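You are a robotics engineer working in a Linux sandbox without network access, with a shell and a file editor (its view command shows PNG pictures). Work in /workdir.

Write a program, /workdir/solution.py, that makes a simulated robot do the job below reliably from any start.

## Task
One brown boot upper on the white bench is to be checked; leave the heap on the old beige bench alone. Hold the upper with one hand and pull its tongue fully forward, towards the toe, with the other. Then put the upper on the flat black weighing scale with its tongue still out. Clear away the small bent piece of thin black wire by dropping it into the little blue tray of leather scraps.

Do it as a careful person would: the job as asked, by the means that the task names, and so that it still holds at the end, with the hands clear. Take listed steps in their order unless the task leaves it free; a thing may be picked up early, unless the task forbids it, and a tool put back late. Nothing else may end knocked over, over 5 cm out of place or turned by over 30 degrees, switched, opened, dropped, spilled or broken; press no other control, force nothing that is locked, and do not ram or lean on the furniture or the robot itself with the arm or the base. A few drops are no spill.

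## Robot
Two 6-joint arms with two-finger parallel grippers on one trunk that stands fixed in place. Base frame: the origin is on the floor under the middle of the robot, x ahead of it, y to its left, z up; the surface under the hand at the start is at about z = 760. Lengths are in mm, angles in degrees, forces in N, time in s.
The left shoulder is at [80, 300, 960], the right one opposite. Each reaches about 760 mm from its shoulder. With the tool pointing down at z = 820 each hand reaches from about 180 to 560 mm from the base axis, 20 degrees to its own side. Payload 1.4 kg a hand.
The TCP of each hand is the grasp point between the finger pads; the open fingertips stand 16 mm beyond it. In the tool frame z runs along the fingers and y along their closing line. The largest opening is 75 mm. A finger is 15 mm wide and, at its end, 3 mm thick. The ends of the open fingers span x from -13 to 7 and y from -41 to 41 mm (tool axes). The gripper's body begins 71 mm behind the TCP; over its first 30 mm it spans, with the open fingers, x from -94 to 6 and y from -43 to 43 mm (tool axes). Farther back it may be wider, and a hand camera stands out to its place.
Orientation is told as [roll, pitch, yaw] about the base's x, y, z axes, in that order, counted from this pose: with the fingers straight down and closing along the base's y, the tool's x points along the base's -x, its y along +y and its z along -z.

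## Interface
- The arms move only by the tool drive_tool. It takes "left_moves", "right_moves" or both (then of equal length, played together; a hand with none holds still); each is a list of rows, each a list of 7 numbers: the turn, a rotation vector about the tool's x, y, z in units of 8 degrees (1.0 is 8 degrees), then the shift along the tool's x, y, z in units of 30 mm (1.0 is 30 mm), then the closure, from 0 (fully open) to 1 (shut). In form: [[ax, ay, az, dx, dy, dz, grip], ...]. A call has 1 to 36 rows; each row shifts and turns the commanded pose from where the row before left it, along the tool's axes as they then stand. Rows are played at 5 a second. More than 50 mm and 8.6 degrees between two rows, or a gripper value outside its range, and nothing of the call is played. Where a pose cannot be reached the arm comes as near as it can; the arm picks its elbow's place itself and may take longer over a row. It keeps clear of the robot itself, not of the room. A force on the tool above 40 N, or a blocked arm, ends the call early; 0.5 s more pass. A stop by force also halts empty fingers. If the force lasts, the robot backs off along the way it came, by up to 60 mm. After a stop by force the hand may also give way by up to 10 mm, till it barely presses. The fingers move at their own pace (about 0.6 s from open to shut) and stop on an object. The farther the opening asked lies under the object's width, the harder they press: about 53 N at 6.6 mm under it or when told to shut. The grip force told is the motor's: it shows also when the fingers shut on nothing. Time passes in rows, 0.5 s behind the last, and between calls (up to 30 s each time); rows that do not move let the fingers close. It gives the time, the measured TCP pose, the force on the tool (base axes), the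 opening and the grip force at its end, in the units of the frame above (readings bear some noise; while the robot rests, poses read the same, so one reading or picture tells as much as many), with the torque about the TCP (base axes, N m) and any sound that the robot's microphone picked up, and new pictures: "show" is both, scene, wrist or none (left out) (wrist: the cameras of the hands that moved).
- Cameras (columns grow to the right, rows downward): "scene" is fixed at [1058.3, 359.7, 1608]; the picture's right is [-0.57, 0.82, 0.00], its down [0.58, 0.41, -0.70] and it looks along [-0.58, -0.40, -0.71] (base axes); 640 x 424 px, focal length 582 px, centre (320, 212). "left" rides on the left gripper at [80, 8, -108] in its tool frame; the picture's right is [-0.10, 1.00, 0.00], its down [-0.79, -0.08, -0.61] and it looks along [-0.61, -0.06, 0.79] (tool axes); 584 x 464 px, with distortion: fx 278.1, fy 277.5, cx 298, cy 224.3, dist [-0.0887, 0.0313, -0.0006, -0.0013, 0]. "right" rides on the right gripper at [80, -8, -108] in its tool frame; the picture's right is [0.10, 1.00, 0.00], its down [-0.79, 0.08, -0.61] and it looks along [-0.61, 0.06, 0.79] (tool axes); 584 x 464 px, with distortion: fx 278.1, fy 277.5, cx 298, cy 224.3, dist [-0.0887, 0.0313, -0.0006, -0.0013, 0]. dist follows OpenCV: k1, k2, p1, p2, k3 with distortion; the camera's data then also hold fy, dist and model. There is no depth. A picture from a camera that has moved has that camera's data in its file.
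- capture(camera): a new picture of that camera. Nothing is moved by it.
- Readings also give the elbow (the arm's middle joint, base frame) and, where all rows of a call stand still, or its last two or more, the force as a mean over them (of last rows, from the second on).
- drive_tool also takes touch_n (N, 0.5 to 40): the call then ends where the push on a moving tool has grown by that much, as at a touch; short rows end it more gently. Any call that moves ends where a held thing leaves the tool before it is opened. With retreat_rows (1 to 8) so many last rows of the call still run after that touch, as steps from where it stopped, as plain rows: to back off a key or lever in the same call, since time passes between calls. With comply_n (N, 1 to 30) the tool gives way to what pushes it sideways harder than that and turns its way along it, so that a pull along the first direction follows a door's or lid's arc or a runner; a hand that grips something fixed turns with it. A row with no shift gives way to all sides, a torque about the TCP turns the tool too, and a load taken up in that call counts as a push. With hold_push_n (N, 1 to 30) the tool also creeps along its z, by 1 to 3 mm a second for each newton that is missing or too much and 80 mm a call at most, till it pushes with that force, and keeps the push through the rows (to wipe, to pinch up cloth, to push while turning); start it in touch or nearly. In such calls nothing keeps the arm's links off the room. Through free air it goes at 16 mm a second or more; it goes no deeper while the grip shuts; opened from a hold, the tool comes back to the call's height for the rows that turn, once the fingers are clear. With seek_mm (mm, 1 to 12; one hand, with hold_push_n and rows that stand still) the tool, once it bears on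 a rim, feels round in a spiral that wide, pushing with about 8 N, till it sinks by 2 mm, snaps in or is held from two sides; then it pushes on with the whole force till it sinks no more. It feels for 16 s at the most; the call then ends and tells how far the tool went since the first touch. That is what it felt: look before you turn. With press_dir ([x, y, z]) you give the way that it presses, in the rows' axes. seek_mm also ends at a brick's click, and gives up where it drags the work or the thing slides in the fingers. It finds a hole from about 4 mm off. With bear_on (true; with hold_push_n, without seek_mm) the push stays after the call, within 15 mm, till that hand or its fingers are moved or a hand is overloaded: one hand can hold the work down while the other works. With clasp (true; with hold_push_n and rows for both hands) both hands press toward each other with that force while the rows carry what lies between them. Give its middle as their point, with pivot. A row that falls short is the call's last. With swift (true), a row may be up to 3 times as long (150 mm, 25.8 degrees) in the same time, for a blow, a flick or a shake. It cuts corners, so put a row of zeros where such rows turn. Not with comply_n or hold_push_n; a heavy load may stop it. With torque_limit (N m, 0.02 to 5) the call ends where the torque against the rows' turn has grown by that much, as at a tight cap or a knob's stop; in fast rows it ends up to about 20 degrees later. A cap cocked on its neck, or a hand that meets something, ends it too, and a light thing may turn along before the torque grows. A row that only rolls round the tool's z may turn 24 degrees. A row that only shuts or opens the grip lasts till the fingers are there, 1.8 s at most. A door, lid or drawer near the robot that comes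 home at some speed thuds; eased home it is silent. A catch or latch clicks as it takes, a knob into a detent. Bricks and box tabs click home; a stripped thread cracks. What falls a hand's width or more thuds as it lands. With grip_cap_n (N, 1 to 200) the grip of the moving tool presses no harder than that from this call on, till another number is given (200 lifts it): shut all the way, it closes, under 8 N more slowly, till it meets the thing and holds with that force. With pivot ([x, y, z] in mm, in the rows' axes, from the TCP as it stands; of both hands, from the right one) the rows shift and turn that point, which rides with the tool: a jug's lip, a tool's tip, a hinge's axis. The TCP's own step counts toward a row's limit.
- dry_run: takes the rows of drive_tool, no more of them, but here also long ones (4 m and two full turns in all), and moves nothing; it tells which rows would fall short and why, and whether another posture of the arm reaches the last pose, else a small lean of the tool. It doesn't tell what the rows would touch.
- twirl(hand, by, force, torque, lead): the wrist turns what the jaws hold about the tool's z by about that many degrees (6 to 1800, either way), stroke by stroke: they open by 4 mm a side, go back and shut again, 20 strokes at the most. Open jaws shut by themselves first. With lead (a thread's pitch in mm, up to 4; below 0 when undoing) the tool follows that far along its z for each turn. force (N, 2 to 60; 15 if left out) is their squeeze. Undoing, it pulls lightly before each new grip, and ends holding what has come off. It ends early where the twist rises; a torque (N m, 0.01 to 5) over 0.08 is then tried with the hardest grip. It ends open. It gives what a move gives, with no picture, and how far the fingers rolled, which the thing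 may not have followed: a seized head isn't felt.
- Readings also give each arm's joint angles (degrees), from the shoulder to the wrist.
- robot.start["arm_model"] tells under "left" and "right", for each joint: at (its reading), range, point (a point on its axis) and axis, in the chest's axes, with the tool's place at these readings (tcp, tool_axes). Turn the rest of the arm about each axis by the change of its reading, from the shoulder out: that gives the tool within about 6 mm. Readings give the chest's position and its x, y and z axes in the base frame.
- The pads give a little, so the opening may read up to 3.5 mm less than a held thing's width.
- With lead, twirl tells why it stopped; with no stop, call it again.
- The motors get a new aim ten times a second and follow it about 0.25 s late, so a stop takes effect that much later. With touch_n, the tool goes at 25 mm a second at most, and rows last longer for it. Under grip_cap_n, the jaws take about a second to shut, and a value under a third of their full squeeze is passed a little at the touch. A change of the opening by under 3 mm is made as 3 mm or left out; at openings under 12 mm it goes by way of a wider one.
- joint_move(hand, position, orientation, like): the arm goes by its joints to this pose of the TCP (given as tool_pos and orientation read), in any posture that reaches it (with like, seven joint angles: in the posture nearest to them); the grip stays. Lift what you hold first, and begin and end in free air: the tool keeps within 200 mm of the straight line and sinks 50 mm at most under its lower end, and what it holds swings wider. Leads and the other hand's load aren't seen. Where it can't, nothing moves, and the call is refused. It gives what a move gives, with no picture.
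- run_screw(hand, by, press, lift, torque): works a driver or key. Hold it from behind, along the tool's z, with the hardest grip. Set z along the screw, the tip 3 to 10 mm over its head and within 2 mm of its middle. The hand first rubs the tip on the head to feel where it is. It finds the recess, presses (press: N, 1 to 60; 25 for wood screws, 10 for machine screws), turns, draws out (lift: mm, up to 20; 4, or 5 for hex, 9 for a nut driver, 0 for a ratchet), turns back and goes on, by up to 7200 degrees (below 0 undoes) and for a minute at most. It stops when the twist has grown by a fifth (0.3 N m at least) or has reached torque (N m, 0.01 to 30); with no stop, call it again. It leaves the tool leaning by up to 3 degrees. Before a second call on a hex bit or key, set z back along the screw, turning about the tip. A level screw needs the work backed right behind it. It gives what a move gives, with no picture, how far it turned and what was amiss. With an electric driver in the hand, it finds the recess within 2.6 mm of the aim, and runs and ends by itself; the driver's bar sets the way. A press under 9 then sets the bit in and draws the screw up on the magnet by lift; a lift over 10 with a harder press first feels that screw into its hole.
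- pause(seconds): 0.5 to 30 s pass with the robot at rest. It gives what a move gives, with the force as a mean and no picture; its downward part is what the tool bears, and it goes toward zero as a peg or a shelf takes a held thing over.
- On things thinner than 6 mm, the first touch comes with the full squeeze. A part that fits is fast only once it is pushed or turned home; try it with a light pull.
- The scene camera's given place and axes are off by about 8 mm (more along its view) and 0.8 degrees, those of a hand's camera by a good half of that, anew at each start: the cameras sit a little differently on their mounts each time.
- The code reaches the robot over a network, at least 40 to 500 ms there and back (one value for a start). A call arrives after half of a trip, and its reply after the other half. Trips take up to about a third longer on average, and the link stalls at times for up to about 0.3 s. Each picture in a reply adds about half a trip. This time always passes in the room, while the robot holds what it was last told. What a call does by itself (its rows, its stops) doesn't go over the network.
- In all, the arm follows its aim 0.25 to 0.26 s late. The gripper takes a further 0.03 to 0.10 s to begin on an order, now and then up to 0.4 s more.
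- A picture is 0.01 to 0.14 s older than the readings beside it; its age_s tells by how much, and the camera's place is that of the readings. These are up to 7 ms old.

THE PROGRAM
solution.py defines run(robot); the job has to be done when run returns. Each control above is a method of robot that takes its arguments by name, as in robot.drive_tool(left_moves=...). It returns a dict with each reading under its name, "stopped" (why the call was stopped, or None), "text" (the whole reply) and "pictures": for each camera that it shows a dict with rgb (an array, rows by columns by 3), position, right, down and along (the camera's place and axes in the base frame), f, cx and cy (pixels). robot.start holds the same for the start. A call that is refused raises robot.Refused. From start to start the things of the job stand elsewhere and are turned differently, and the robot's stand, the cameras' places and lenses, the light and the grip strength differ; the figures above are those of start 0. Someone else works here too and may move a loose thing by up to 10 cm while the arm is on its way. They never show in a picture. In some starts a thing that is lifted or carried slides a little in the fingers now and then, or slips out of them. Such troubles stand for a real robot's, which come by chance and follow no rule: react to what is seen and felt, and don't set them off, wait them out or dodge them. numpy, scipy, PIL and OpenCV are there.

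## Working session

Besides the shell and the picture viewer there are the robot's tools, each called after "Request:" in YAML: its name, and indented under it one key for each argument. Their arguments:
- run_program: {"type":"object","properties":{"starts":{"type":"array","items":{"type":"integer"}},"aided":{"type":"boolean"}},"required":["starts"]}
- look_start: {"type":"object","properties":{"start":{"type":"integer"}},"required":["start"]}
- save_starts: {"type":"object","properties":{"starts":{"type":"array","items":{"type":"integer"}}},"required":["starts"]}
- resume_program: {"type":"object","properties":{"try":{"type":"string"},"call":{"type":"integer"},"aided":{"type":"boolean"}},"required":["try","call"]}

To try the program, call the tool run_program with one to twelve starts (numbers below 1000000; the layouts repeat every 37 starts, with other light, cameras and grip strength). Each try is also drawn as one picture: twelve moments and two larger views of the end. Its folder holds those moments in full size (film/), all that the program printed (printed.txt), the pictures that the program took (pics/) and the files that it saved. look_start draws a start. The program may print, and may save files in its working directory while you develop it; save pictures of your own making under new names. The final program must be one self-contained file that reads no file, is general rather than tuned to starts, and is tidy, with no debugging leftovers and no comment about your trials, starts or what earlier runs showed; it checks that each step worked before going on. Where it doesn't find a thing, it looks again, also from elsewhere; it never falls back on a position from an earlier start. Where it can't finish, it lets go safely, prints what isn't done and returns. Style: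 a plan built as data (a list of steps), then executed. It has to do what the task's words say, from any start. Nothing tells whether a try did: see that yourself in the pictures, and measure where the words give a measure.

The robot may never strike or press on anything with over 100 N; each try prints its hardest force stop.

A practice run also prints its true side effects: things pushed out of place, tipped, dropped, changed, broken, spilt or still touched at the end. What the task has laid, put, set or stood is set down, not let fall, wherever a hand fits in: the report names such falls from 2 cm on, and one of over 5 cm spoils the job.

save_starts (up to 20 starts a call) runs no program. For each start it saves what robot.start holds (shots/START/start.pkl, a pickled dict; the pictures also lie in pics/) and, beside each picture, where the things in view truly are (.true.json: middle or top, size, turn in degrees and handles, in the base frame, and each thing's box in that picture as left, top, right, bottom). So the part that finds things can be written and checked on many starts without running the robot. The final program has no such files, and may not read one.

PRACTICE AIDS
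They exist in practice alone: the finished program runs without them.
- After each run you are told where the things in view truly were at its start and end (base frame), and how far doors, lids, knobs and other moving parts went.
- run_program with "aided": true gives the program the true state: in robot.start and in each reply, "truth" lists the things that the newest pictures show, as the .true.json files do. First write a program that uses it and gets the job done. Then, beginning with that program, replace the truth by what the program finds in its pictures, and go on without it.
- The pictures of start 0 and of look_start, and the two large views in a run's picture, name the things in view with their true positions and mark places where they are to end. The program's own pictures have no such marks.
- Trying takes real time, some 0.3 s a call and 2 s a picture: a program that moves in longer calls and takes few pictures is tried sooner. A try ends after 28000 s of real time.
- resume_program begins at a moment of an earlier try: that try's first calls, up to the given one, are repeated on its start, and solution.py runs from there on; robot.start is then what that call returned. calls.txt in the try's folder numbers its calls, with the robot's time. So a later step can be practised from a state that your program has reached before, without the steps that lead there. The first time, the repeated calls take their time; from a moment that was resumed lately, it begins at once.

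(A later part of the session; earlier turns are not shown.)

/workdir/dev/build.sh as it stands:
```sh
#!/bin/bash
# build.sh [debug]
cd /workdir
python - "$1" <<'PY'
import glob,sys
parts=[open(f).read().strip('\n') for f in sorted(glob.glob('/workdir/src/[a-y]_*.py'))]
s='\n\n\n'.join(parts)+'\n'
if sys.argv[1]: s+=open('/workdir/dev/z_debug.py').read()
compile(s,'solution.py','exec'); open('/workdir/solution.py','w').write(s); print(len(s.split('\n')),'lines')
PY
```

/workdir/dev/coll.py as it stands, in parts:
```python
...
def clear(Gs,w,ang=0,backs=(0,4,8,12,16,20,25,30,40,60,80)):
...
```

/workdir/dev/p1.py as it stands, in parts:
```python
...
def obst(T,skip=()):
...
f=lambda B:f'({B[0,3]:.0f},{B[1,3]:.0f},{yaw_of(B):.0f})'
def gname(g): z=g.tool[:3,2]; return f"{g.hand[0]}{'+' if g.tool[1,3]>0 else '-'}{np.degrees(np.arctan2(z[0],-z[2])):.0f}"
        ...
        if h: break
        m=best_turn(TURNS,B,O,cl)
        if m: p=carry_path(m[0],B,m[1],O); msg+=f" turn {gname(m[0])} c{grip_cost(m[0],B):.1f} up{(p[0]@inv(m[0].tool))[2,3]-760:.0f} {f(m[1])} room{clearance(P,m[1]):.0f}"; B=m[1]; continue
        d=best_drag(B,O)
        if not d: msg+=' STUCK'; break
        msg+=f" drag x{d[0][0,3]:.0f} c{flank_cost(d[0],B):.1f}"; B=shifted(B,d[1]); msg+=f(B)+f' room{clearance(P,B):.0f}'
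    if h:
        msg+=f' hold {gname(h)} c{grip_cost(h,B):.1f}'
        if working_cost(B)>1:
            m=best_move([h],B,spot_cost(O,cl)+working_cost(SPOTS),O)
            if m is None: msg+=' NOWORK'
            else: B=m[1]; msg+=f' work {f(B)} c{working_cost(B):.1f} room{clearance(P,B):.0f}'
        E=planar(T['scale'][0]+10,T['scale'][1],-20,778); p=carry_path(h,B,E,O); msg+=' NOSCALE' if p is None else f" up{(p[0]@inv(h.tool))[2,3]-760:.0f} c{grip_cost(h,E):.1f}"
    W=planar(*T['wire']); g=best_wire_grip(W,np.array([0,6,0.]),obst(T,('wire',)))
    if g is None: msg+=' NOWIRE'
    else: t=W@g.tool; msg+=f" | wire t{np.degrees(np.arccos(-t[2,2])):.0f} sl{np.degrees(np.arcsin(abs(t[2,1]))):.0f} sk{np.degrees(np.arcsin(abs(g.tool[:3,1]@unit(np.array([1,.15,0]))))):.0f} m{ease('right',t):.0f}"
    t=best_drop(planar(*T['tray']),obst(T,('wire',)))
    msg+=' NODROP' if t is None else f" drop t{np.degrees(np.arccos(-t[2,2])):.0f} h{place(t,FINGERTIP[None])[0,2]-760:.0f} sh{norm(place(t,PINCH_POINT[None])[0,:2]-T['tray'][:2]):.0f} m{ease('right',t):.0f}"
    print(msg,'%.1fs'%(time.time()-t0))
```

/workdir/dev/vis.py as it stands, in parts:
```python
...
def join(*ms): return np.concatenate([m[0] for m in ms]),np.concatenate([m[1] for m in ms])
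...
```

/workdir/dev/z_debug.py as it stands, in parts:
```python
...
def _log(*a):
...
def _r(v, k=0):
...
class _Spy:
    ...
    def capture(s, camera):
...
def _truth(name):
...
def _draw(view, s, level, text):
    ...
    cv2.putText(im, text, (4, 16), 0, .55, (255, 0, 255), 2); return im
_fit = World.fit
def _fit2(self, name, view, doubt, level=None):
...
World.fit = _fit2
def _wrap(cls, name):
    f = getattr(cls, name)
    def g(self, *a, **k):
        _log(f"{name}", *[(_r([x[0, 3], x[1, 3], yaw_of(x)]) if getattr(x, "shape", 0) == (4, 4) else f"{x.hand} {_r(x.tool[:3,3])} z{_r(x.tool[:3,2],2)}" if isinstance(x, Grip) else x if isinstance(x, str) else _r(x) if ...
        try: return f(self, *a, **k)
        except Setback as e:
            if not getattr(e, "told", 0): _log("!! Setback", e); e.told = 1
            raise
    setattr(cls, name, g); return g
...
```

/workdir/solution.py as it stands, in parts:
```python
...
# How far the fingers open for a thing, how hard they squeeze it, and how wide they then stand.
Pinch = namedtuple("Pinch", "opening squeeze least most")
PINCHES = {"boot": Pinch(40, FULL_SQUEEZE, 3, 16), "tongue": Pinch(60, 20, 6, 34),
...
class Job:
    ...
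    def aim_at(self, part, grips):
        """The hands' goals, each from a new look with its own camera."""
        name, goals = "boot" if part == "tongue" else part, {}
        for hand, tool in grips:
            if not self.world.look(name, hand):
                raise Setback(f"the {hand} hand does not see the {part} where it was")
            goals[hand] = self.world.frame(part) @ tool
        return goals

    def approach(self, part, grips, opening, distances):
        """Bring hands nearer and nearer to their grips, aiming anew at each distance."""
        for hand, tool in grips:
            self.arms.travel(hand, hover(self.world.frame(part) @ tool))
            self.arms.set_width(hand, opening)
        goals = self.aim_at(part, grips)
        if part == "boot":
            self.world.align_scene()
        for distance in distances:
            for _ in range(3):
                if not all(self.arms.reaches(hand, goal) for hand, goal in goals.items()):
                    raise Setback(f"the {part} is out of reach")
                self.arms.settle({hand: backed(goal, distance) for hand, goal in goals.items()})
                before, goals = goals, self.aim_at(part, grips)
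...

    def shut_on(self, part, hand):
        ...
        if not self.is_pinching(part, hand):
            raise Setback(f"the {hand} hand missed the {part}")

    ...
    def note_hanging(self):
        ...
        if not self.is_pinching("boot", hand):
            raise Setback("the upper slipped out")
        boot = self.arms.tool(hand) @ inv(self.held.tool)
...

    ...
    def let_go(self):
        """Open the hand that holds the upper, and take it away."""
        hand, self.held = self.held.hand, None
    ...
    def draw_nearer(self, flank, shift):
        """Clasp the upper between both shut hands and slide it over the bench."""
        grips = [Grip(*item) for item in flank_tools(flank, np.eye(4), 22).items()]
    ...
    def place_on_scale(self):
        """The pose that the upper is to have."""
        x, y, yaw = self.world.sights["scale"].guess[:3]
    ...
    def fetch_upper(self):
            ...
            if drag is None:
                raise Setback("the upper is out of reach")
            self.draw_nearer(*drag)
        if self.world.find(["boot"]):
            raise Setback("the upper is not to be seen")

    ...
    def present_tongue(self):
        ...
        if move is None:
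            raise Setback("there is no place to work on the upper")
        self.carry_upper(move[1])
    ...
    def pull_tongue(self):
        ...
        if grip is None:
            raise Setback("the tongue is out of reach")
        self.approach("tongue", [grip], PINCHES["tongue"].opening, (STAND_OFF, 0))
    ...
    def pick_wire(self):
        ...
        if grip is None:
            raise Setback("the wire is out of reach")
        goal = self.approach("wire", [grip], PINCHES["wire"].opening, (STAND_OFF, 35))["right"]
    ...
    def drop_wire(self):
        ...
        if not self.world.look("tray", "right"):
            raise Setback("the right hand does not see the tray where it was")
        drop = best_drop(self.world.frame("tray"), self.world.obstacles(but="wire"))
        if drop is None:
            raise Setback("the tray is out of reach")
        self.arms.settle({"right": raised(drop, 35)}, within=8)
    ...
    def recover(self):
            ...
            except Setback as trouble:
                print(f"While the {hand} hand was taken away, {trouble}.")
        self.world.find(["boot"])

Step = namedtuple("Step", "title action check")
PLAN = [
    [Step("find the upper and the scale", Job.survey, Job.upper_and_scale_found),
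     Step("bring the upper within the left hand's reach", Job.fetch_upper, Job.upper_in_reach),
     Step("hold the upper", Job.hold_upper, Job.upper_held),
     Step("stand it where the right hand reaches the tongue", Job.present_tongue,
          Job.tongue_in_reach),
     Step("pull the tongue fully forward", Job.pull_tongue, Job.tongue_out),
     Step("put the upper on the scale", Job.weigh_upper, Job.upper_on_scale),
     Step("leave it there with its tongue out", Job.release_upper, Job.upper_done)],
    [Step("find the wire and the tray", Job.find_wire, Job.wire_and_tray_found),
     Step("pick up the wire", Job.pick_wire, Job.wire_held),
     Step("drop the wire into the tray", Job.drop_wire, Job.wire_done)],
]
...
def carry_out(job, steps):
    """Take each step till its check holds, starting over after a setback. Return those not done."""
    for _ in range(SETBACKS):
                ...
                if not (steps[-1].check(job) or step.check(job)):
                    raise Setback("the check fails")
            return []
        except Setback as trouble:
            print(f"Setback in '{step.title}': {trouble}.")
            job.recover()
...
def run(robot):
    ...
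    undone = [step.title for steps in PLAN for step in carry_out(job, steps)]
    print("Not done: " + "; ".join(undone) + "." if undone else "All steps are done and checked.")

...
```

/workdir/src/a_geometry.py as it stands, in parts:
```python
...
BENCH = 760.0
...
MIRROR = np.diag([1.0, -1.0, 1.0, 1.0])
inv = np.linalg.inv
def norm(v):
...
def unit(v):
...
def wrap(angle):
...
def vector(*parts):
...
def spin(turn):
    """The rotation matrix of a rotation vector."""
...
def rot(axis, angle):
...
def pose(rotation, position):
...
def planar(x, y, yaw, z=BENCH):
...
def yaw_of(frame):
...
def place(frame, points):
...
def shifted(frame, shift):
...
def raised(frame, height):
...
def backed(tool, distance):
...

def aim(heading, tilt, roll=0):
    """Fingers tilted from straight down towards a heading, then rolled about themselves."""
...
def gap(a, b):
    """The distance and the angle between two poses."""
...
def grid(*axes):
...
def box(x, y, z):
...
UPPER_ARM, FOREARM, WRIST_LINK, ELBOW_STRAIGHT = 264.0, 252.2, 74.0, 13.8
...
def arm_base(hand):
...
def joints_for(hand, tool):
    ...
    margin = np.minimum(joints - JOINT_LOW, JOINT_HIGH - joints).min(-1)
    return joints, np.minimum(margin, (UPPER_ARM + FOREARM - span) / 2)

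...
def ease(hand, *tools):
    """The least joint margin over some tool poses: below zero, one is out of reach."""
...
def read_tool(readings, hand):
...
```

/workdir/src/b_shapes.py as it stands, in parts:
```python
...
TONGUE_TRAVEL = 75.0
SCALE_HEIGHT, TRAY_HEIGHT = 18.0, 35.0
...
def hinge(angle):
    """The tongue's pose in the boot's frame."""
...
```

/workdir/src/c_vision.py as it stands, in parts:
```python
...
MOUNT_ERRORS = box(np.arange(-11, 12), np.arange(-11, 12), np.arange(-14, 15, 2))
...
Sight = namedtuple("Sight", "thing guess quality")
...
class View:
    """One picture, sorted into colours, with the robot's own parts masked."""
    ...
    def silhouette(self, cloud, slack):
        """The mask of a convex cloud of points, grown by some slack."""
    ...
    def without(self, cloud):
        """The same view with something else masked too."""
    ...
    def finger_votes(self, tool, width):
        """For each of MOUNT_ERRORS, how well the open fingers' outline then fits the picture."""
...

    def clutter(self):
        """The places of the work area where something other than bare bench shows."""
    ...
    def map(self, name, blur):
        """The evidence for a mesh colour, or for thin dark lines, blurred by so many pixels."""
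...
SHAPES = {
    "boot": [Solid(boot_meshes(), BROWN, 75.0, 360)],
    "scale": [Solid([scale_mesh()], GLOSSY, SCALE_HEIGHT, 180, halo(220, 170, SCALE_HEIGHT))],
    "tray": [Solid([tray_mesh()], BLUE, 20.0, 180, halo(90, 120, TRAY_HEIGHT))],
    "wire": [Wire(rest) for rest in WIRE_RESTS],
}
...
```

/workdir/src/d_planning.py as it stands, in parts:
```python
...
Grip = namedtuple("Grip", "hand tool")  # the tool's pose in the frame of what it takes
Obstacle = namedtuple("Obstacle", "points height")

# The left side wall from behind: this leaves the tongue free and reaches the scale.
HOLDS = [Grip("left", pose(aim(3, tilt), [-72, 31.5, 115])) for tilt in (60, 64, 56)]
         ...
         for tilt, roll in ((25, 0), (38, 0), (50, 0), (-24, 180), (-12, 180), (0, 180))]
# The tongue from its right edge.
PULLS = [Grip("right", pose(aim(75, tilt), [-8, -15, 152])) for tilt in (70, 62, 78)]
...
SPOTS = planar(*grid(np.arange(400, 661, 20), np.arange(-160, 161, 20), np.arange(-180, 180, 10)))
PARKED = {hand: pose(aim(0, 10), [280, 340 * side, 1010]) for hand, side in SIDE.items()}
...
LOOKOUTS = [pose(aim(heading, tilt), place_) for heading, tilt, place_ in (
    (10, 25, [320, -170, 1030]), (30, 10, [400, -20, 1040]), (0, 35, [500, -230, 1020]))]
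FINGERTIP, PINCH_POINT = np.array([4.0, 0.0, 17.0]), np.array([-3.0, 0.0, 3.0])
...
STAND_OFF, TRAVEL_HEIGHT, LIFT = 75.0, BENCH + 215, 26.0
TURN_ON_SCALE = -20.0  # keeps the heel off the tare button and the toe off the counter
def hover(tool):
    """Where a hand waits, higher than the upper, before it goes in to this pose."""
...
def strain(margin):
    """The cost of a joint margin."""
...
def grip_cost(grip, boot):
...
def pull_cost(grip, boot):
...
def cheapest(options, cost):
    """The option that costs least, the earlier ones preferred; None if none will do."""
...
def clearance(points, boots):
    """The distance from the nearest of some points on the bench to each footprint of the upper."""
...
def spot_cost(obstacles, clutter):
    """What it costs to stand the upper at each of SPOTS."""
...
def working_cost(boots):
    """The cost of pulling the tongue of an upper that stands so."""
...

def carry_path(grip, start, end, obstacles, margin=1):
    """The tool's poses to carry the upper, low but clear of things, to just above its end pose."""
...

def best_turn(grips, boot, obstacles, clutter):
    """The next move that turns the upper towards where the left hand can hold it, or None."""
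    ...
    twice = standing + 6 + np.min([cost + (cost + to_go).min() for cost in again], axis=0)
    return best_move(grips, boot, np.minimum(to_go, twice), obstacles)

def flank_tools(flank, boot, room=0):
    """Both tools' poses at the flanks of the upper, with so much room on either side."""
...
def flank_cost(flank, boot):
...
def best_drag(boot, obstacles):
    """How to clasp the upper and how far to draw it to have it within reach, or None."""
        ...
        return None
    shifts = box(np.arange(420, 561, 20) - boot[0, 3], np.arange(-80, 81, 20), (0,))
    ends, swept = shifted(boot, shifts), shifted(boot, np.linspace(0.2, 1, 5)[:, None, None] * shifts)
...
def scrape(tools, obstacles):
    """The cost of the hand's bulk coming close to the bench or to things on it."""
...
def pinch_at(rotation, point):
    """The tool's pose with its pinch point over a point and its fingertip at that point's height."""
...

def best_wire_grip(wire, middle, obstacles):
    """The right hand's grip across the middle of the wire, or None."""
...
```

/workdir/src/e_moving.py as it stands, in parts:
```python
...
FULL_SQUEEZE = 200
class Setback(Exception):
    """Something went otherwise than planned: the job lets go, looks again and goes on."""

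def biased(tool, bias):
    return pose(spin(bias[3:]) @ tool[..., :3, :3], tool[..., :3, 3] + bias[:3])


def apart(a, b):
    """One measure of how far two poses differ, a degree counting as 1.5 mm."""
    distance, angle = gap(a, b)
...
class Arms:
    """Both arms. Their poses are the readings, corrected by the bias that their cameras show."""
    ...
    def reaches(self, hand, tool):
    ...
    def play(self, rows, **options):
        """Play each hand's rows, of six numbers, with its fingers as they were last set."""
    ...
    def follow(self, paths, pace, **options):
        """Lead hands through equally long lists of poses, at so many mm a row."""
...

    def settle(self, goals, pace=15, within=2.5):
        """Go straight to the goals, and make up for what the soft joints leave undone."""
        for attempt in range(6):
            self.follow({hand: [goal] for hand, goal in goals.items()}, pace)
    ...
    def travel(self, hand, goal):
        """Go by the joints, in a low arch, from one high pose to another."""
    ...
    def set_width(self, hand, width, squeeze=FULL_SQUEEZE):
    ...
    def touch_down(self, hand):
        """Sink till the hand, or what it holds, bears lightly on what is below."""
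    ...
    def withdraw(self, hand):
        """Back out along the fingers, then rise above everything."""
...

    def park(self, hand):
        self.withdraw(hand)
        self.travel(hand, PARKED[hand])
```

```bash
cd /workdir; python - <<'EOF'
def edit(p, *pairs):
    s=open(p).read()
    for a,b in pairs:
        assert s.count(a)==1,(p,a,s.count(a))
        s=s.replace(a,b)
    open(p,'w').write(s)
def cut(p,a,b,new):
    s=open(p).read(); i=s.index(a); j=s.index(b,i) if b else len(s); open(p,'w').write(s[:i]+new+s[j:])
edit('src/a_geometry.py',
 ("(UPPER_ARM + FOREARM - span) / 2)","(UPPER_ARM + FOREARM - span) / 3)"),
 ('''def aim(heading''','''def biased(tool, bias):
    """A pose shifted by the first three numbers of a bias and turned on the spot by the others."""
    return pose(spin(bias[3:]) @ tool[..., :3, :3], tool[..., :3, 3] + bias[:3])


def aim(heading'''))
cut('src/e_moving.py','def biased','def apart','')
cut('src/d_planning.py','# The left side wall from behind','# The tongue from','''WALL_LEAN = rot("x", 6)
# The left side wall from behind: this leaves the tongue free and reaches the scale.
HOLDS = [Grip("left", pose(WALL_LEAN @ aim(5, tilt), [-72, 32.5, 115])) for tilt in (58, 62, 54)]
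# Either side wall with either hand, only to turn the upper.
TURNS = [Grip(hand, flip @ pose(WALL_LEAN @ aim(5, tilt, roll), [x, y, 115]) @ flip)
         for hand in SIDE for flip in (np.eye(4), MIRROR)
         for tilt, roll, x, y in ((25, 0, -72, 32), (38, 0, -72, 32), (50, 0, -72, 32),
                                  (0, 180, -72, 32), (-18, 180, -72, 31), (-31, 180, -79, 29))]
''')
cut('src/d_planning.py','def carry_path','def best_turn','''def carry_path(grip, start, end, obstacles):
    """The upper's poses as it is carried, low but clear of things, to just above its end pose."""
    turn, share, paths = wrap(yaw_of(end) - yaw_of(start)), np.linspace(0, 1, 17), []
    first, last = (start @ grip.tool)[:3, 3], (end @ grip.tool)[:3, 3]
    for swing in (turn, turn - 360 * np.sign(turn)):
        boots = pose(rot("z", share * swing) @ (start @ grip.tool)[:3, :3],
                     first + share[:, None] * (last - first)) @ inv(grip.tool)
        floor = np.max([0 * share] + [o.height * (clearance(o.points, boots) < 20)
                                      for o in obstacles], axis=0)
        floor = BENCH + ndimage.maximum_filter1d(floor, 3)
        paths.append(raised(boots, floor + LIFT - boots[:, 2, 3])[1:])
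    return max(paths, key=lambda boots: min(ease(grip.hand, boots @ grip.tool).min(), -5))


def best_move(grips, grip_costs, boot, spot_costs, obstacles):
    """The grip and the one of SPOTS to move the upper with and to, or None."""
    way = norm(SPOTS[:, :2, 3] - boot[:2, 3]) / 200 + abs(wrap(yaw_of(SPOTS) - yaw_of(boot))) / 120
    costs = np.array([cost + grip_cost(grip, SPOTS) + spot_costs + way
                      for grip, cost in zip(grips, grip_costs)])
    for g, s in zip(*np.unravel_index(np.argsort(costs, axis=None)[:300], costs.shape)):
        tools = carry_path(grips[g], boot, SPOTS[s], obstacles) @ grips[g].tool
        if np.isfinite(costs[g, s]) and ease(grips[g].hand, tools[2:]).min() > 1:
            return grips[g], SPOTS[s]
    return None


''')
edit('src/d_planning.py',
 ("    return best_move(grips, boot, np.minimum(to_go, twice), obstacles)","    return best_move(grips, [grip_cost(grip, boot) for grip in grips], boot,\n                     np.minimum(to_go, twice), obstacles)"),
 ("np.arange(420, 561, 20) - boot[0, 3]","np.arange(400, 561, 20) - boot[0, 3]"))
cut('src/d_planning.py','def best_wire_grip',None,'''def best_wire_grip(wire, middle, obstacles, bias):
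    """The right hand's grip across the middle of the wire, or None."""
    heading, tilt, roll = grid(np.arange(-90, 121, 10), np.arange(0, 51, 10), np.arange(-90, 91, 10))
    tools = pinch_at(aim(heading, tilt, roll), place(wire, middle[None])[0])
    closing = tools[:, :3, 1] @ wire[:3, :3]
    askew = np.degrees(np.arcsin(abs(closing @ unit(np.array([1, 0.15, 0])))))
    slope = np.degrees(np.arcsin(abs(closing[:, 2])))
    costs = (strain(ease("right", biased(tools, -bias), hover(tools))) + scrape(tools, obstacles)
             + (askew / 12)**2 + (slope / 10)**2 + ((tilt - 15) / 25)**2)
    return Grip("right", inv(wire) @ tools[np.argmin(costs)]) if np.isfinite(costs.min()) else None


def heading_to(point):
    out = point - arm_base("right")
    return np.degrees(np.arctan2(out[1], out[0]))


def tray_lookout(tray):
    """Where the right hand has the tray in the middle of its picture."""
    tilt, distance = grid(np.arange(35, 61, 5), np.arange(120, 251, 20))
    turns = aim(heading_to(tray[:3, 3]), tilt)
    tools = pose(turns, tray[:3, 3] + [0, 0, TRAY_HEIGHT + 15] - distance[:, None] * turns[..., 2])
    return tools[np.argmin(strain(ease("right", tools)) + distance / 50 + tilt / 100)]


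def best_drop(tray, obstacles, bias):
    """The right tool's pose in the tray's frame to let the wire go low over it, or None."""
    heading = heading_to(tray[:3, 3])
    tilt, short, height = grid(np.arange(30, 86, 5), np.arange(0, 31, 6), np.arange(42, 110, 6))
    points = tray[:3, 3] + vector(-short, 0, height) @ rot("z", heading).T
    tools = pinch_at(aim(heading, tilt), points)
    costs = (strain(ease("right", biased(tools, -bias)) + 2) + scrape(tools, obstacles)
             + (short / 12)**2 + (height / 40)**2 + tilt / 100)
    return Grip("right", inv(tray) @ tools[np.argmin(costs)]) if np.isfinite(costs.min()) else None
''')
edit('src/c_vision.py',('''    def clutter(self):''','''    def shows_wire_in(self, tool):
        """Whether something thin and dark sticks out from between the shut fingertips."""
        level = self.rgb.max(2)
        thin = level < 0.6 * cv2.morphologyEx(level, cv2.MORPH_CLOSE, np.ones((13, 13)))
        pieces = ndimage.label(thin & (self.free > 0), np.ones((3, 3)))[0]
        tips = self.silhouette(place(tool, box((-4, 5), (-3, 3), (-5, 16))), 9)
        return np.isin(pieces, pieces[tips & (pieces > 0)]).sum() > 45

    def clutter(self):'''))
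edit('src/e_moving.py',("pace=15, within=2.5","pace=15, within=3"),("for attempt in range(6):","for attempt in range(5):"))
EOF
cat > src/f_world.py <<'EOF'
# ----------------------------------------------------------------------------------------------
# Keeping track of the things
# ----------------------------------------------------------------------------------------------

CAMERAS = ("scene", "left", "right")
SURE = {"boot": 0.42, "scale": 0.5, "tray": 0.4, "wire": 0.78}  # the quality that is believed
FOOTPRINTS = {"scale": (220, 170, SCALE_HEIGHT), "tray": (90, 120, TRAY_HEIGHT),
              "wire": (60, 35, 27)}
# The doubt about a thing's x, y, yaw and tongue, and about a hand's height and lean as it looks.
UNKNOWN, NEARBY, SWUNG = (1e3, 1e3, 1e4, 8), (60, 60, 15, 8), (15, 15, 6, 30)
BIAS_DOUBT = {"boot": (15, 3), "scale": (10, 2), "tray": (15, 2), "wire": (12, 2)}
FIXED = 0.01


class World:
    """What the cameras have shown. Places are told as the hand that looked last would go to them."""

    def __init__(self, robot, arms):
        self.robot, self.arms = robot, arms
        self.sights, self.seen_by = {}, {}
        self.scene_bias = np.zeros(6)
        self.clutter = np.zeros((0, 2))
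        self.votes = {hand: [] for hand in SIDE}
        self.chance = np.random.default_rng(0)

    def knows(self, *names):
        return all(name in self.sights for name in names)

    def level(self, name):
        """The height of what a thing stands on."""
        if name == "boot" and self.knows("boot", "scale"):
            offset = self.sights["boot"].guess[:2] - self.sights["scale"].guess[:2]
            return BENCH + SCALE_HEIGHT * (abs(offset) < [110, 85]).all()
        return BENCH

    def frame(self, name):
        if name == "tongue":
            return self.frame("boot") @ hinge(self.tongue_angle())
        return planar(*self.sights[name].guess[:3], self.level(name))

    def tongue_angle(self):
        return self.sights["boot"].guess[3]

    def obstacles(self, but=None):
        return [Obstacle(place(self.frame(name), box(np.linspace(-length, length, 20) / 2,
                                                     np.linspace(-width, width, 16) / 2, (0,))), high)
                for name, (length, width, high) in FOOTPRINTS.items()
                if name in self.sights and name != but]

    def boot_cloud(self):
        body, tongue = (mesh.quads[::7, 0] for mesh in SHAPES["boot"][0].meshes)
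        return np.r_[place(self.frame("boot"), body), place(self.frame("tongue"), tongue),
                     place(self.frame("boot"), body * [1.05, 1.1, 0])]

    def view(self, camera):
        """A new picture. Those of an open hand also show how its camera sits."""
        picture, readings = self.robot.capture(camera=camera)["pictures"][camera], self.arms.readings
        view = View(picture, camera, readings)
        if camera in SIDE:
            width, votes = self.arms.width(camera), self.votes[camera]
            if width > 25 or not votes:
                votes.append(view.finger_votes(read_tool(readings, camera), width))
            odds = 100 * np.mean(votes, 0) - norm(MOUNT_ERRORS / [3.3, 3.5, 5])**2 / 2
            view = View(picture, camera, readings, MOUNT_ERRORS[np.argmax(odds)])
        return view

    def fit(self, name, view, level, prior, doubt):
        """The sight of a thing, or None. One that agrees with the prior needs less proof."""
        anywhere, best = doubt[0] == UNKNOWN[0], Sight(None, prior, 0.0)
        for _ in range(2):
            sight = search(view, name, level, prior, np.array(doubt), anywhere, self.chance)
            best = max(best, sight, key=lambda s: s.quality)
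            if not 0.1 < best.quality < SURE[name] + 0.1:
                break
        change = best.guess - prior
        agrees = not anywhere and norm(change[:2]) < 35 and abs(wrap(change[2])) < 12
        return best if best.quality > SURE[name] * (0.7 if agrees else 1) else None

    def spot(self, name, view, doubt):
        """Look for a thing in a view, and note it and the camera's bias if it shows."""
        if view.name in SIDE:
            bias, (height, lean) = self.arms.bias[view.name], BIAS_DOUBT[name]
        else:
            bias, height, lean = self.scene_bias, 10 if name == "boot" and not self.sights else FIXED, FIXED
        if name == "scale" and self.knows("boot"):
            view = view.without(self.boot_cloud() - bias[:3])
        known = self.sights[name].guess[:4] if self.knows(name) else (600, 0, 0, 0)
        sight = self.fit(name, view, self.level(name), np.r_[known, bias],
                         (*doubt, FIXED, FIXED, height, lean, lean, FIXED))
        if sight:
            self.sights[name], self.seen_by[name], bias[:] = sight, view.name, sight.guess[4:]
        return sight is not None

    def look(self, name, camera, doubt=NEARBY):
        return self.spot(name, self.view(camera), doubt)

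    def held_upper(self, expected):
        """The pose of the upper in a hand, where it may hang and lean, as the scene shows it."""
        view, level, guess = self.view("scene"), expected[2, 3], self.sights["boot"].guess
        view.pivot = expected[:3, 3] + [0, 0, 60]
        prior = np.r_[expected[:2, 3], yaw_of(expected), guess[3], self.scene_bias]
        sight = self.fit("boot", view, level, prior, (20, 20, 8, 1, FIXED, FIXED, 15, 5, 5, FIXED))
        if sight:
            expected = (view.camera(self.scene_bias) @ inv(view.camera(sight.guess[4:]))
                        @ planar(*sight.guess[:3], level))
        guess[:3] = *expected[:2, 3], yaw_of(expected)
        return expected

    def align_scene(self):
        """Shift what the scene camera tells so that it shows the upper where a hand has it."""
        known = self.sights["boot"].guess[:4]
        sight = self.fit("boot", self.view("scene"), self.level("boot"),
                         np.r_[known, self.scene_bias], (*NEARBY, *[FIXED] * 6))
        if sight and norm(known[:2] - sight.guess[:2]) < 80:
            offset = known[:2] - sight.guess[:2]
            self.scene_bias[:2] += offset
            for name, camera in self.seen_by.items():
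                if camera == "scene" and name != "boot":
                    self.sights[name].guess[:2] += offset

    def scan(self, names, cameras):
        """Look for things all over the pictures of some cameras; return those not found."""
        for camera in cameras:
            if names:
                view = self.view(camera)
                names = [name for name in names if not self.spot(name, view, UNKNOWN)]
        return names

    def find(self, names):
        """Find things, if need be from more places, and park the hands; return those not found."""
        names = self.scan(names, CAMERAS)
        self.arms.park("right", "left")
        for hand, flip in (("right", np.eye(4)), ("left", MIRROR)):
            for lookout in LOOKOUTS:
                if names:
                    self.arms.travel(hand, flip @ lookout @ flip)
                    names = self.scan(names, (hand, "scene"))
            self.arms.park(hand)
        for name in names:
            self.sights.pop(name, None), self.seen_by.pop(name, None)
        return names

    def note_clutter(self):
        view = self.view("scene").without(self.boot_cloud() - self.scene_bias[:3])
        self.clutter = view.clutter() + self.scene_bias[:2]
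EOF
cat > src/g_job.py <<'EOF'
# ----------------------------------------------------------------------------------------------
# The job
# ----------------------------------------------------------------------------------------------

# How far the fingers open for a thing, how hard they squeeze it, and how wide they then stand.
Pinch = namedtuple("Pinch", "opening squeeze least most")
PINCHES = {"boot": Pinch(40, FULL_SQUEEZE, 3, 16), "tongue": Pinch(60, 20, 6, 34),
           "wire": Pinch(50, FULL_SQUEEZE, -1, 12)}
TONGUE_OUT = 68.0
PAN_CENTRE = 18.0  # ahead of the middle of the scale


class Job:
    def __init__(self, robot):
        self.arms = Arms(robot)
        self.world = World(robot, self.arms)
        self.held = None  # the grip on the upper
        self.failed = []  # grips that were tried in vain, each with where the upper stood
        self.wire_in_hand = self.wire_cleared = False

    # Aiming and gripping

    def aim_at(self, part, grips):
        """The hands' goals, each from a new look with its own camera."""
        name, goals = "boot" if part == "tongue" else part, {}
        for hand, tool in grips:
            if not self.world.look(name, hand):
                raise Setback(f"the {hand} hand does not see the {part} where it was")
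            goals[hand] = self.world.frame(part) @ tool
        return goals

    def hover_over(self, part, grips, opening):
        for hand, tool in grips:
            self.arms.travel(hand, hover(self.world.frame(part) @ tool))
            self.arms.set_width(hand, opening)
        return self.aim_at(part, grips)

    def close_in(self, part, grips, goals, distances):
        """Bring hands nearer and nearer to their grips, aiming anew at each distance."""
        for distance in distances:
            for _ in range(3):
                if not all(self.arms.reaches(hand, goal) for hand, goal in goals.items()):
                    raise Setback(f"the {part} is out of reach")
                self.arms.settle({hand: backed(goal, distance) for hand, goal in goals.items()},
                                 within=3 + distance / 25)
                before, goals = goals, self.aim_at(part, grips)
                change = max(apart(before[hand], goals[hand]) for hand in goals)
                if change > 25 + distance / 4:
                    raise Setback(f"the {part} is no longer where it was")
                if change < 5 + distance / 8:
                    break
        return goals

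    def shut_on(self, part, hand):
        self.arms.set_width(hand, 0, PINCHES[part].squeeze)
        if not self.is_pinching(part, hand):
            raise Setback(f"the {hand} hand missed the {part}")

    def is_pinching(self, part, hand):
        return PINCHES[part].least < self.arms.width(hand) < PINCHES[part].most

    # Handling the upper

    def usable(self, grips):
        boot = self.world.frame("boot")
        return [grip for grip in grips
                if not any(grip is tried and apart(boot, at) < 40 for tried, at in self.failed)]

    def best_hold(self):
        return cheapest(self.usable(HOLDS), lambda grip: grip_cost(grip, self.world.frame("boot")))

    def take_upper(self, grip):
        self.failed.append((grip, self.world.frame("boot")))
        goals = self.hover_over("boot", [grip], PINCHES["boot"].opening)
        self.world.align_scene()
        self.close_in("boot", [grip], goals, (STAND_OFF, 0))
        self.shut_on("boot", grip.hand)
        self.held, self.failed = grip, []
        self.check_hold()

    def check_hold(self):
        """See how the upper sits in the fingers, and return its pose."""
        hand = self.held.hand
        if not self.is_pinching("boot", hand):
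            raise Setback("the upper slipped out")
        boot = self.world.held_upper(self.arms.tool(hand) @ inv(self.held.tool))
        self.held = Grip(hand, inv(boot) @ self.arms.tool(hand))
        return boot

    def carry_upper(self, end):
        """Lift the held upper a little, carry it under the scene camera's eye and set it down."""
        hand, start = self.held.hand, self.world.frame("boot")
        path = carry_path(self.held, start, end, self.world.obstacles())
        for leg in [[raised(start, LIFT)], *np.split(path, 4)]:
            self.arms.follow({hand: leg @ self.held.tool}, 15)
            for _ in range(2):
                if self.check_hold()[2, 3] > leg[-1][2, 3] - 8:
                    break
                self.arms.follow({hand: [leg[-1] @ self.held.tool]}, 15)
        self.arms.settle({hand: raised(end, 15) @ self.held.tool}, pace=10, within=5)
        self.arms.touch_down(hand)
        self.check_hold()

    def let_go(self):
        """Open the hand that holds the upper, and take it away."""
        hand, self.held = self.held.hand, None
        self.arms.set_width(hand, PINCHES["boot"].opening)
        self.arms.park(hand)

    def draw_nearer(self, flank, shift):
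        """Clasp the upper between both shut hands and slide it over the bench."""
        grips = [Grip(*item) for item in flank_tools(flank, np.eye(4), 22).items()]
        goals = self.hover_over("boot", grips, 0)
        self.world.align_scene()
        goals = self.close_in("boot", grips, goals, (STAND_OFF,))
        self.arms.settle(goals, within=4)
        across = {hand: side * self.world.frame("boot")[:3, 1] for hand, side in SIDE.items()}
        self.arms.follow({hand: [shifted(goals[hand], 22 * across[hand])] for hand in SIDE}, 10)
        clasp = dict(clasp=True, hold_push_n=6)
        self.arms.play(dict.fromkeys(SIDE, np.zeros((15, 6))), **clasp)
        ends = {hand: shifted(self.arms.tool(hand), shift) for hand in SIDE}
        for _ in range(3):
            span = gap(*map(self.arms.tool, SIDE))[0]
            to_go = np.mean([ends[hand] - self.arms.tool(hand) for hand in SIDE], 0)[:3, 3]
            if span < 70 or norm(to_go) < 10:
                break
            to_go *= min(1, 160 / norm(to_go))
            self.arms.follow({hand: [shifted(self.arms.tool(hand), to_go)] for hand in SIDE}, 12,
                             **clasp)
        self.arms.follow({hand: [shifted(self.arms.tool(hand), [0, 0, 8] - 50 * across[hand])]
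                          for hand in SIDE}, 12)
        self.arms.park(*SIDE)

    def place_on_scale(self):
        """The pose that the upper is to have."""
        x, y, yaw = self.world.sights["scale"].guess[:3]
        return (planar(x, y, wrap(2 * yaw) / 2, BENCH + SCALE_HEIGHT)
                @ planar(PAN_CENTRE, 0, TURN_ON_SCALE, 0))

    # The steps, each with its check

    def survey(self):
        self.world.find(["boot", "scale", "tray", "wire"])
        if self.world.knows("boot"):
            self.world.note_clutter()

    def upper_and_scale_found(self):
        return self.world.knows("boot", "scale")

    def fetch_upper(self):
        boot, obstacles = self.world.frame("boot"), self.world.obstacles()
        turn = best_turn(self.usable(TURNS), boot, obstacles, self.world.clutter)
        if turn:
            self.take_upper(turn[0])
            self.carry_upper(turn[1])
            self.let_go()
        else:
            drag = best_drag(boot, obstacles)
            if drag is None:
                raise Setback("the upper is out of reach")
            self.draw_nearer(*drag)
        if self.world.find(["boot"]):
            raise Setback("the upper is not to be seen")

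    def upper_in_reach(self):
        return self.best_hold() is not None

    def hold_upper(self):
        self.take_upper(self.best_hold())

    def upper_held(self):
        return self.held is not None and self.is_pinching("boot", "left")

    def present_tongue(self):
        obstacles = self.world.obstacles()
        costs = spot_cost(obstacles, self.world.clutter) + working_cost(SPOTS)
        move = best_move(HOLDS[:1], [0], self.world.frame("boot"), costs, obstacles)
        if move is None:
            raise Setback("there is no place to work on the upper")
        self.carry_upper(move[1])

    def tongue_in_reach(self):
        return self.tongue_out() or working_cost(self.world.frame("boot")) < 1.5

    def pull_tongue(self):
        grip = cheapest(PULLS, lambda grip: pull_cost(grip, self.world.frame("boot")))
        if grip is None:
            raise Setback("the tongue is out of reach")
        goals = self.hover_over("tongue", [grip], PINCHES["tongue"].opening)
        self.close_in("tongue", [grip], goals, (STAND_OFF, 0))
        self.shut_on("tongue", "right")
        pinch = inv(self.world.frame("tongue")) @ self.arms.tool("right")
        angles = np.linspace(self.world.tongue_angle(), TONGUE_TRAVEL + 7, 13)[1:]
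        for leg in np.split(self.world.frame("boot") @ hinge(angles) @ pinch, [5, 9, 11]):
            self.arms.follow({"right": leg}, 12)
        self.arms.set_width("right", 45)
        self.arms.follow({"right": [backed(self.arms.tool("right"), STAND_OFF)]}, 15)
        self.world.sights["boot"].guess[3] = TONGUE_OUT - 3
        seen = self.world.look("boot", "right", SWUNG)
        self.arms.park("right")
        if not seen:
            self.world.look("boot", "scene", SWUNG)
        self.check_hold()

    def tongue_out(self):
        return self.world.tongue_angle() > TONGUE_OUT

    def weigh_upper(self):
        self.world.look("scale", "scene")
        self.carry_upper(self.place_on_scale())
        self.world.look("scale", "scene")

    def upper_on_scale(self):
        distance, angle = gap(self.world.frame("boot"), self.place_on_scale())
        return distance < (20 if self.held else 35) and angle < 15

    def release_upper(self):
        self.let_go()
        self.world.look("boot", "scene")

    def upper_done(self):
        return (self.upper_and_scale_found() and self.held is None and self.upper_on_scale()
                and self.tongue_out())

    def find_wire(self):
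        self.world.find(["tray", "wire"])

    def wire_and_tray_found(self):
        return self.world.knows("tray", "wire")

    def pick_wire(self):
        middle = self.world.sights["wire"].thing.points[19] * [1, 1, 0]
        grip = best_wire_grip(self.world.frame("wire"), middle, self.world.obstacles(but="wire"),
                              self.arms.bias["right"])
        if grip is None:
            raise Setback("the wire is out of reach")
        goals = self.hover_over("wire", [grip], PINCHES["wire"].opening)
        goals = self.close_in("wire", [grip], goals, (STAND_OFF + 15, 35))
        self.arms.settle({"right": raised(goals["right"], 14)})
        self.arms.touch_down("right")
        self.shut_on("wire", "right")
        self.arms.settle({"right": raised(self.arms.tool("right"), 100)}, within=10)
        self.check_wire()

    def check_wire(self):
        view = self.world.view("right")
        self.wire_in_hand = view.shows_wire_in(read_tool(self.arms.readings, "right"))
        if not self.wire_in_hand:
            raise Setback("the wire is not in the fingers")

    def wire_held(self):
        return self.wire_in_hand

    def drop_wire(self):
        self.world.look("tray", "scene")
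        lookout = tray_lookout(self.world.frame("tray"))
        self.arms.travel("right", lookout)
        if not self.world.look("tray", "right"):
            raise Setback("the right hand does not see the tray where it was")
        drop = best_drop(self.world.frame("tray"), self.world.obstacles(but="wire"),
                         self.arms.bias["right"])
        if drop is None:
            raise Setback("the tray is out of reach")
        goals = self.close_in("tray", [drop], {"right": self.world.frame("tray") @ drop.tool}, (70, 25))
        self.arms.settle(goals, within=5)
        self.check_wire()
        self.arms.set_width("right", 35)
        self.wire_in_hand = False
        self.arms.follow({"right": [backed(raised(goals["right"], 15), 50), lookout]}, 15)
        self.arms.park("right")
        self.wire_cleared = bool(self.world.scan(["wire"], ("scene", "right")))

    def wire_done(self):
        return self.wire_cleared

    def recover(self):
        """Set down the upper if it is held, take the hands away and look at everything anew."""
        for hand in ("right", "left"):
            try:
                if self.held and self.held.hand == hand:
                    if self.is_pinching("boot", hand):
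                        self.arms.touch_down(hand)
                    self.let_go()
                elif 0 < self.arms.width(hand) < 35 and not self.wire_in_hand:
                    self.arms.set_width(hand, 45)
                self.arms.park(hand)
            except Setback as trouble:
                print(f"While the {hand} hand was taken away, {trouble}.")
        self.world.find(["boot", "tray"] + ["wire"] * (not self.wire_in_hand))


Step = namedtuple("Step", "title action check")
PLAN = [
    [Step("find the upper and the scale", Job.survey, Job.upper_and_scale_found),
     Step("bring the upper within the left hand's reach", Job.fetch_upper, Job.upper_in_reach),
     Step("hold the upper", Job.hold_upper, Job.upper_held),
     Step("stand it where the right hand reaches the tongue", Job.present_tongue,
          Job.tongue_in_reach),
     Step("pull the tongue fully forward", Job.pull_tongue, Job.tongue_out),
     Step("put the upper on the scale", Job.weigh_upper, Job.upper_on_scale),
     Step("leave it there with its tongue out", Job.release_upper, Job.upper_done)],
    [Step("find the wire and the tray", Job.find_wire, Job.wire_and_tray_found),
     Step("pick up the wire", Job.pick_wire, Job.wire_held),
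     Step("drop the wire into the tray", Job.drop_wire, Job.wire_done)],
]
REPEATS, SETBACKS = 4, 3


def carry_out(job, steps):
    """Take each step till its check holds, starting over after a setback. Return those not done."""
    for _ in range(SETBACKS):
        try:
            for number, step in enumerate(steps):
                for _ in range(REPEATS):
                    if steps[-1].check(job) or step.check(job):
                        break
                    step.action(job)
                if not (steps[-1].check(job) or step.check(job)):
                    raise Setback("the check fails")
            return []
        except Setback as trouble:
            print(f"Setback in '{step.title}': {trouble}.")
            job.recover()
    return steps[number:]


def run(robot):
    job = Job(robot)
    undone = [step.title for steps in PLAN for step in carry_out(job, steps)]
    print("Not done: " + "; ".join(undone) + "." if undone else "All steps are done and checked.")
EOF
cat > dev/ed.py <<'EOF'
def edit(p, *pairs):
    p='/workdir/'+p; s=open(p).read()
    for a,b in pairs:
        assert s.count(a)==1,(p,a,s.count(a))
        s=s.replace(a,b)
    open(p,'w').write(s)
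def cut(p,a,b,new):
    p='/workdir/'+p; s=open(p).read(); i=s.index(a); j=s.index(b,i) if b else len(s); open(p,'w').write(s[:i]+new+s[j:])
EOF
cd dev; python - <<'EOF'
from ed import *
edit('src/e_moving.py',('''    def park(self, hand):
        self.withdraw(hand)
        self.travel(hand, PARKED[hand])''','''    def park(self, *hands):
        for hand in hands:
            self.withdraw(hand)
            self.travel(hand, PARKED[hand])'''))
cut('dev/z_debug.py','_fit = World.fit','def _wrap','''_fit = World.fit; _search = search; _last = []
def search(*a):
    s = _search(*a); _last.append(s); return s
def _fit2(self, name, view, lv, prior, doubt):
    t0 = _time.time(); _last.clear(); got = _fit(self, name, view, lv, prior, doubt); k = len(_FITS); s = max(_last, key=lambda s: s.quality)
    _FITS.append(dict(name=name, cam=view.name, pic=_N[1], prior=prior.copy(), doubt=doubt, level=lv, guess=s.guess.copy(), q=s.quality, frame=view.frame, given=view.given, pivot=view.pivot, ok=got is not None,
                      readings={a: b for a, b in self.arms.readings.items() if a not in ("pictures", "arm_model", "truth")}, truth=dict(_T)))
    _log(f"  f{k} {name}/{view.name} q{s.quality:.2f}{'' if got else ' NO'} {_r(s.guess[:4])} b{_r(s.guess[6:9], 1)}", f"h{lv-760-(s.guess[6]-prior[6]):.0f}" if view.name == "scene" and doubt[7] > 1 else "", _truth(name), _r((inv(view.given) @ view.frame)[:3, 3]) if view.name in SIDE and len(self.votes[view.name]) < 3 else "")
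    cv2.imwrite(f"fit_{k:03d}.jpg", _draw(view, s, lv, f"f{k} {name} {s.quality:.2f}")[..., ::-1])
    return got
World.fit = _fit2
_sw = View.shows_wire_in
def _sw2(self, tool):
    r = _sw(self, tool); _log("  wire in hand", r, "pic", _N[1], _truth("wire")); return r
View.shows_wire_in = _sw2
''')
cut('dev/p1.py','        m=best_turn',None,'''        m=best_turn(TURNS,B,O,cl)
        if m: p=carry_path(m[0],B,m[1],O); msg+=f" turn {gname(m[0])} c{grip_cost(m[0],B):.1f} up{p[:,2,3].max()-760:.0f} {f(m[1])} c{grip_cost(m[0],m[1]):.1f} room{clearance(P,m[1]):.0f}"; B=m[1]; continue
        d=best_drag(B,O)
        if not d: msg+=' STUCK'; break
        msg+=f" drag c{flank_cost(d[0],B):.1f}"; B=shifted(B,d[1]); msg+=f(B)+f' room{clearance(P,B):.0f}'
    if h:
        msg+=f' hold {gname(h)} c{grip_cost(h,B):.1f}'
        if working_cost(B)>1.5:
            m=best_move(HOLDS[:1],[0],B,spot_cost(O,cl)+working_cost(SPOTS),O)
            if m is None: msg+=' NOWORK'
            else: B=m[1]; msg+=f' work {f(B)} room{clearance(P,B):.0f}'
        msg+=f' w{working_cost(B):.1f}'
        E=planar(T['scale'][0]+18,T['scale'][1],-20,778); p=carry_path(h,B,E,O); msg+=f" up{p[:,2,3].max()-760:.0f} m{ease('left',p@h.tool).min():.0f} c{grip_cost(h,E):.1f}"
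    W=planar(*T['wire']); g=best_wire_grip(W,np.array([0,6,0.]),obst(T,('wire',)),np.zeros(6))
    if g is None: msg+=' NOWIRE'
    else: t=W@g.tool; msg+=f" | wire t{np.degrees(np.arccos(-t[2,2])):.0f} m{ease('right',t):.0f}"
    t=best_drop(planar(*T['tray']),obst(T,('wire',)),np.zeros(6)); t=t and planar(*T['tray'])@t.tool
    msg+=' NODROP' if t is None else f" drop t{np.degrees(np.arccos(-t[2,2])):.0f} h{place(t,FINGERTIP[None])[0,2]-760:.0f} sh{norm(place(t,PINCH_POINT[None])[0,:2]-T['tray'][:2]):.0f} m{ease('right',t):.0f}"
    print(msg)
''')
EOF
./build.sh debug; export OMP_NUM_THREADS=1 OPENBLAS_NUM_THREADS=1; python p1.py 1 2 3 4 8 11 13 16 17 18 20 21 23 24 25 29 31 32 33 34 36
```

```text
1545 lines
1 (498,23,-171) drag c0.0(420,43,-171) room61 turn r+-31 c2.2 up26 (400,-40,-70) c0.0 room94 hold l+58 c0.0 w0.0 up44 m40 c0.0 | wire t30 m21 drop t70 h84 sh12 m0
2 (571,49,-2) hold l+58 c0.0 work (420,-120,-40) room48 w0.0 up53 m32 c0.0 | wire t30 m21 drop t75 h96 sh18 m1
3 (724,-94,-175) drag c0.0(420,-34,-175) room44 turn r+-31 c0.0 up26 (400,-80,-70) c0.0 room54 hold l+58 c0.0 w0.0 up44 m46 c0.0 | wire t40 m20 drop t60 h54 sh6 m3
4 (516,48,-171) drag c0.0(440,88,-171) room61 turn l--31 c0.0 up44 (400,40,70) c0.0 room38 turn r+50 c0.0 up26 (460,40,-20) c0.0 room45 hold l+58 c0.0 w0.0 up44 m30 c0.0 | wire t20 m33 drop t50 h42 sh0 m13
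8 (568,-128,71) turn r+50 c1.2 up26 (560,-120,-40) c0.0 room75 hold l+58 c0.0 w0.0 up44 m41 c0.0 | wire t10 m60 drop t70 h84 sh6 m4
11 (688,9,15) hold l+62 c1.2 work (580,-40,-40) room49 w0.1 up44 m40 c0.0 | wire t20 m45 drop t65 h66 sh6 m4
13 (543,-102,-177) drag c0.0(460,-122,-177) room73 turn r--31 c0.0 up26 (460,-120,-90) c0.0 room46 hold l+58 c0.0 w0.0 up44 m38 c0.0 | wire t40 m15 drop t55 h42 sh6 m6
16 (591,8,169) drag c0.0(420,-52,169) room59 turn r--31 c0.0 up26 (400,-80,-80) c0.0 room53 hold l+58 c0.0 w0.0 up44 m25 c0.0 | wire t20 m25 drop t50 h42 sh0 m15
17 (681,-22,22) turn r+50 c0.0 up26 (520,-40,-30) c0.0 room62 hold l+58 c0.0 w0.0 up44 m38 c0.0 | wire t10 m37 drop t75 h96 sh12 m1
18 (541,-18,179) drag c0.0(420,-38,179) room72 turn r--31 c0.0 up53 (500,-100,-90) c1.3 room11 hold l+58 c0.0 w0.0 up53 m25 c0.0 | wire t10 m47 drop t50 h42 sh0 m15
20 (583,-26,-171) drag c0.0(400,14,-171) room40 turn r--31 c0.5 up53 (400,20,-70) c0.4 room14 hold l+58 c0.0 w0.0 up53 m40 c0.0 | wire t20 m43 drop t45 h42 sh0 m11
21 (610,13,176) drag c0.0(400,-27,176) room89 turn r--31 c0.0 up26 (420,-40,-80) c0.0 room47 hold l+58 c0.0 w0.0 up44 m51 c0.0 | wire t30 m31 drop t60 h54 sh6 m6
23 (662,-72,-4) hold l+62 c0.0 work (580,-40,-40) room49 w0.1 up44 m45 c0.0 | wire t40 m14 drop t75 h96 sh18 m1
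24 (493,-25,168) drag c0.0(420,-25,168) room70 turn r+-31 c0.0 up26 (400,-80,-110) c0.0 room50 hold l+58 c0.0 work (400,-20,-40) room51 w0.0 up44 m31 c0.0 | wire t20 m39 drop t65 h66 sh6 m3
25 (557,-56,170) drag c0.0(440,-76,170) room92 turn r+-31 c0.0 up26 (440,-80,-80) c0.1 room58 hold l+58 c0.0 w0.0 up44 m35 c0.0 | wire t30 m23 drop t60 h54 sh6 m9
29 (662,-55,-176) drag c0.0(420,-55,-176) room67 turn r+-31 c0.0 up44 (400,-40,-70) c0.0 room41 hold l+58 c0.0 w0.0 up44 m45 c0.0 | wire t20 m29 drop t50 h42 sh0 m15
31 (504,20,168) drag c0.0(400,0,168) room62 turn r--31 c0.3 up44 (400,20,-70) c0.4 room39 hold l+58 c0.0 w0.0 up44 m41 c0.0 | wire t20 m40 drop t75 h96 sh12 m1
32 (481,-34,177) turn r+-31 c2.2 up26 (400,-160,-90) c0.0 room40 hold l+58 c0.0 w0.2 up53 m34 c0.0 | wire t20 m33 drop t50 h42 sh0 m11
33 (599,-33,165) drag c0.0(400,-13,165) room72 turn r+-31 c0.0 up53 (400,0,-60) c1.8 room18 hold l+58 c0.0 w0.0 up44 m35 c0.0 | wire t10 m39 drop t45 h42 sh0 m17
34 (568,-9,178) drag c0.0(400,11,178) room55 drag c0.0(400,11,178) room55 drag c0.0(400,11,178) room55 drag c0.0(400,11,178) room55 | wire t10 m33 drop t30 h42 sh0 m50
36 (462,-70,100) turn r-25 c0.2 up26 (420,-60,-20) c0.5 room104 hold l+58 c0.0 w0.0 up44 m25 c0.0 | wire t20 m54 drop t55 h42 sh0 m15
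```

Request:
run_program:
  starts: [0]
  aided: true

```text
start 0: the program ran to its end; ended at 322 s after 172 calls; force stops 0; side effects: none; picture: runs/017_start0/film.png
truly, at the start (base frame, mm): boot upper middle [667.0, -35.0, 827.0], turned 11.0 degrees; boot tongue middle [670.0, -36.0, 869.0], turned to -0.0 degrees (shut 0.0, open 75.0); kitchen scale pan top [490.0, 210.0, 778.0], turned -90.0 degrees; bent wire tie middle [483.0, -210.0, 774.0], turned -95.0 degrees; scrap tray middle [757.0, -260.0, 777.0], turned 109.0 degrees; strip of arrow stickers middle [263.0, -245.0, 764.0], its own corners [[248.0, -156.0, 760.0], [232.0, -330.0, 760.0], [275.0, -334.0, 771.0], [291.0, -159.0, 771.0]], 89% lying open; kitchen scale tare button middle [386.0, 155.0, 779.0], slid to -0.0 (shut 0.0, open 2.0); kitchen scale middle [472.0, 210.0, 769.0], turned -90.0 degrees; zero key middle [560.0, 333.0, 816.0], slid to -0.0 (shut 0.0, open 6.0); count key middle [560.0, 365.0, 816.0], slid to -0.0 (shut 0.0, open 6.0); long white string middle [369.0, -386.0, 761.0]
truly, at the end (base frame, mm): boot upper middle [497.0, -70.0, 827.0], turned -33.0 degrees; boot tongue middle [499.0, -72.0, 869.0], turned to -0.0 degrees (shut 0.0, open 75.0); kitchen scale pan top [490.0, 210.0, 778.0], turned -90.0 degrees; bent wire tie middle [761.0, -255.0, 777.0], turned 166.0 degrees; scrap tray middle [757.0, -260.0, 777.0], turned 109.0 degrees; strip of arrow stickers middle [263.0, -245.0, 764.0], its own corners [[248.0, -156.0, 760.0], [232.0, -330.0, 760.0], [275.0, -334.0, 771.0], [291.0, -159.0, 771.0]], 89% lying open; long white string middle [369.0, -386.0, 761.0]; kitchen scale tare button middle [386.0, 155.0, 779.0],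 slid to -0.0 (shut 0.0, open 2.0); kitchen scale middle [472.0, 210.0, 769.0], turned -90.0 degrees; zero key middle [560.0, 333.0, 816.0], slid to -0.0 (shut 0.0, open 6.0); count key middle [560.0, 365.0, 816.0], slid to -0.0 (shut 0.0, open 6.0); mobile phone middle [344.0, -590.0, 765.0], turned -88.0 degrees
truly, parts that move: boot tongue turns from 0 (shut) to 75 (open) degrees: -0 at the start, -0 to -0 on the way, -0 at the end; kitchen scale tare button slides from 0 (shut) to 2 (open) mm: -0 at the start, -0 to -0 on the way, -0 at the end; zero key slides from 0 (shut) to 6 (open) mm: -0 at the start, -0 to -0 on the way, -0 at the end; count key slides from 0 (shut) to 6 (open) mm: -0 at the start, -0 to -0 on the way, -0 at the end
Setback in 'pull the tongue fully forward': the right hand does not see the tongue where it was.
Setback in 'pull the tongue fully forward': the right hand does not see the tongue where it was.
Setback in 'pull the tongue fully forward': the right hand does not see the tongue where it was.
Not done: pull the tongue fully forward; put the upper on the scale; leave it there with its tongue out.
```

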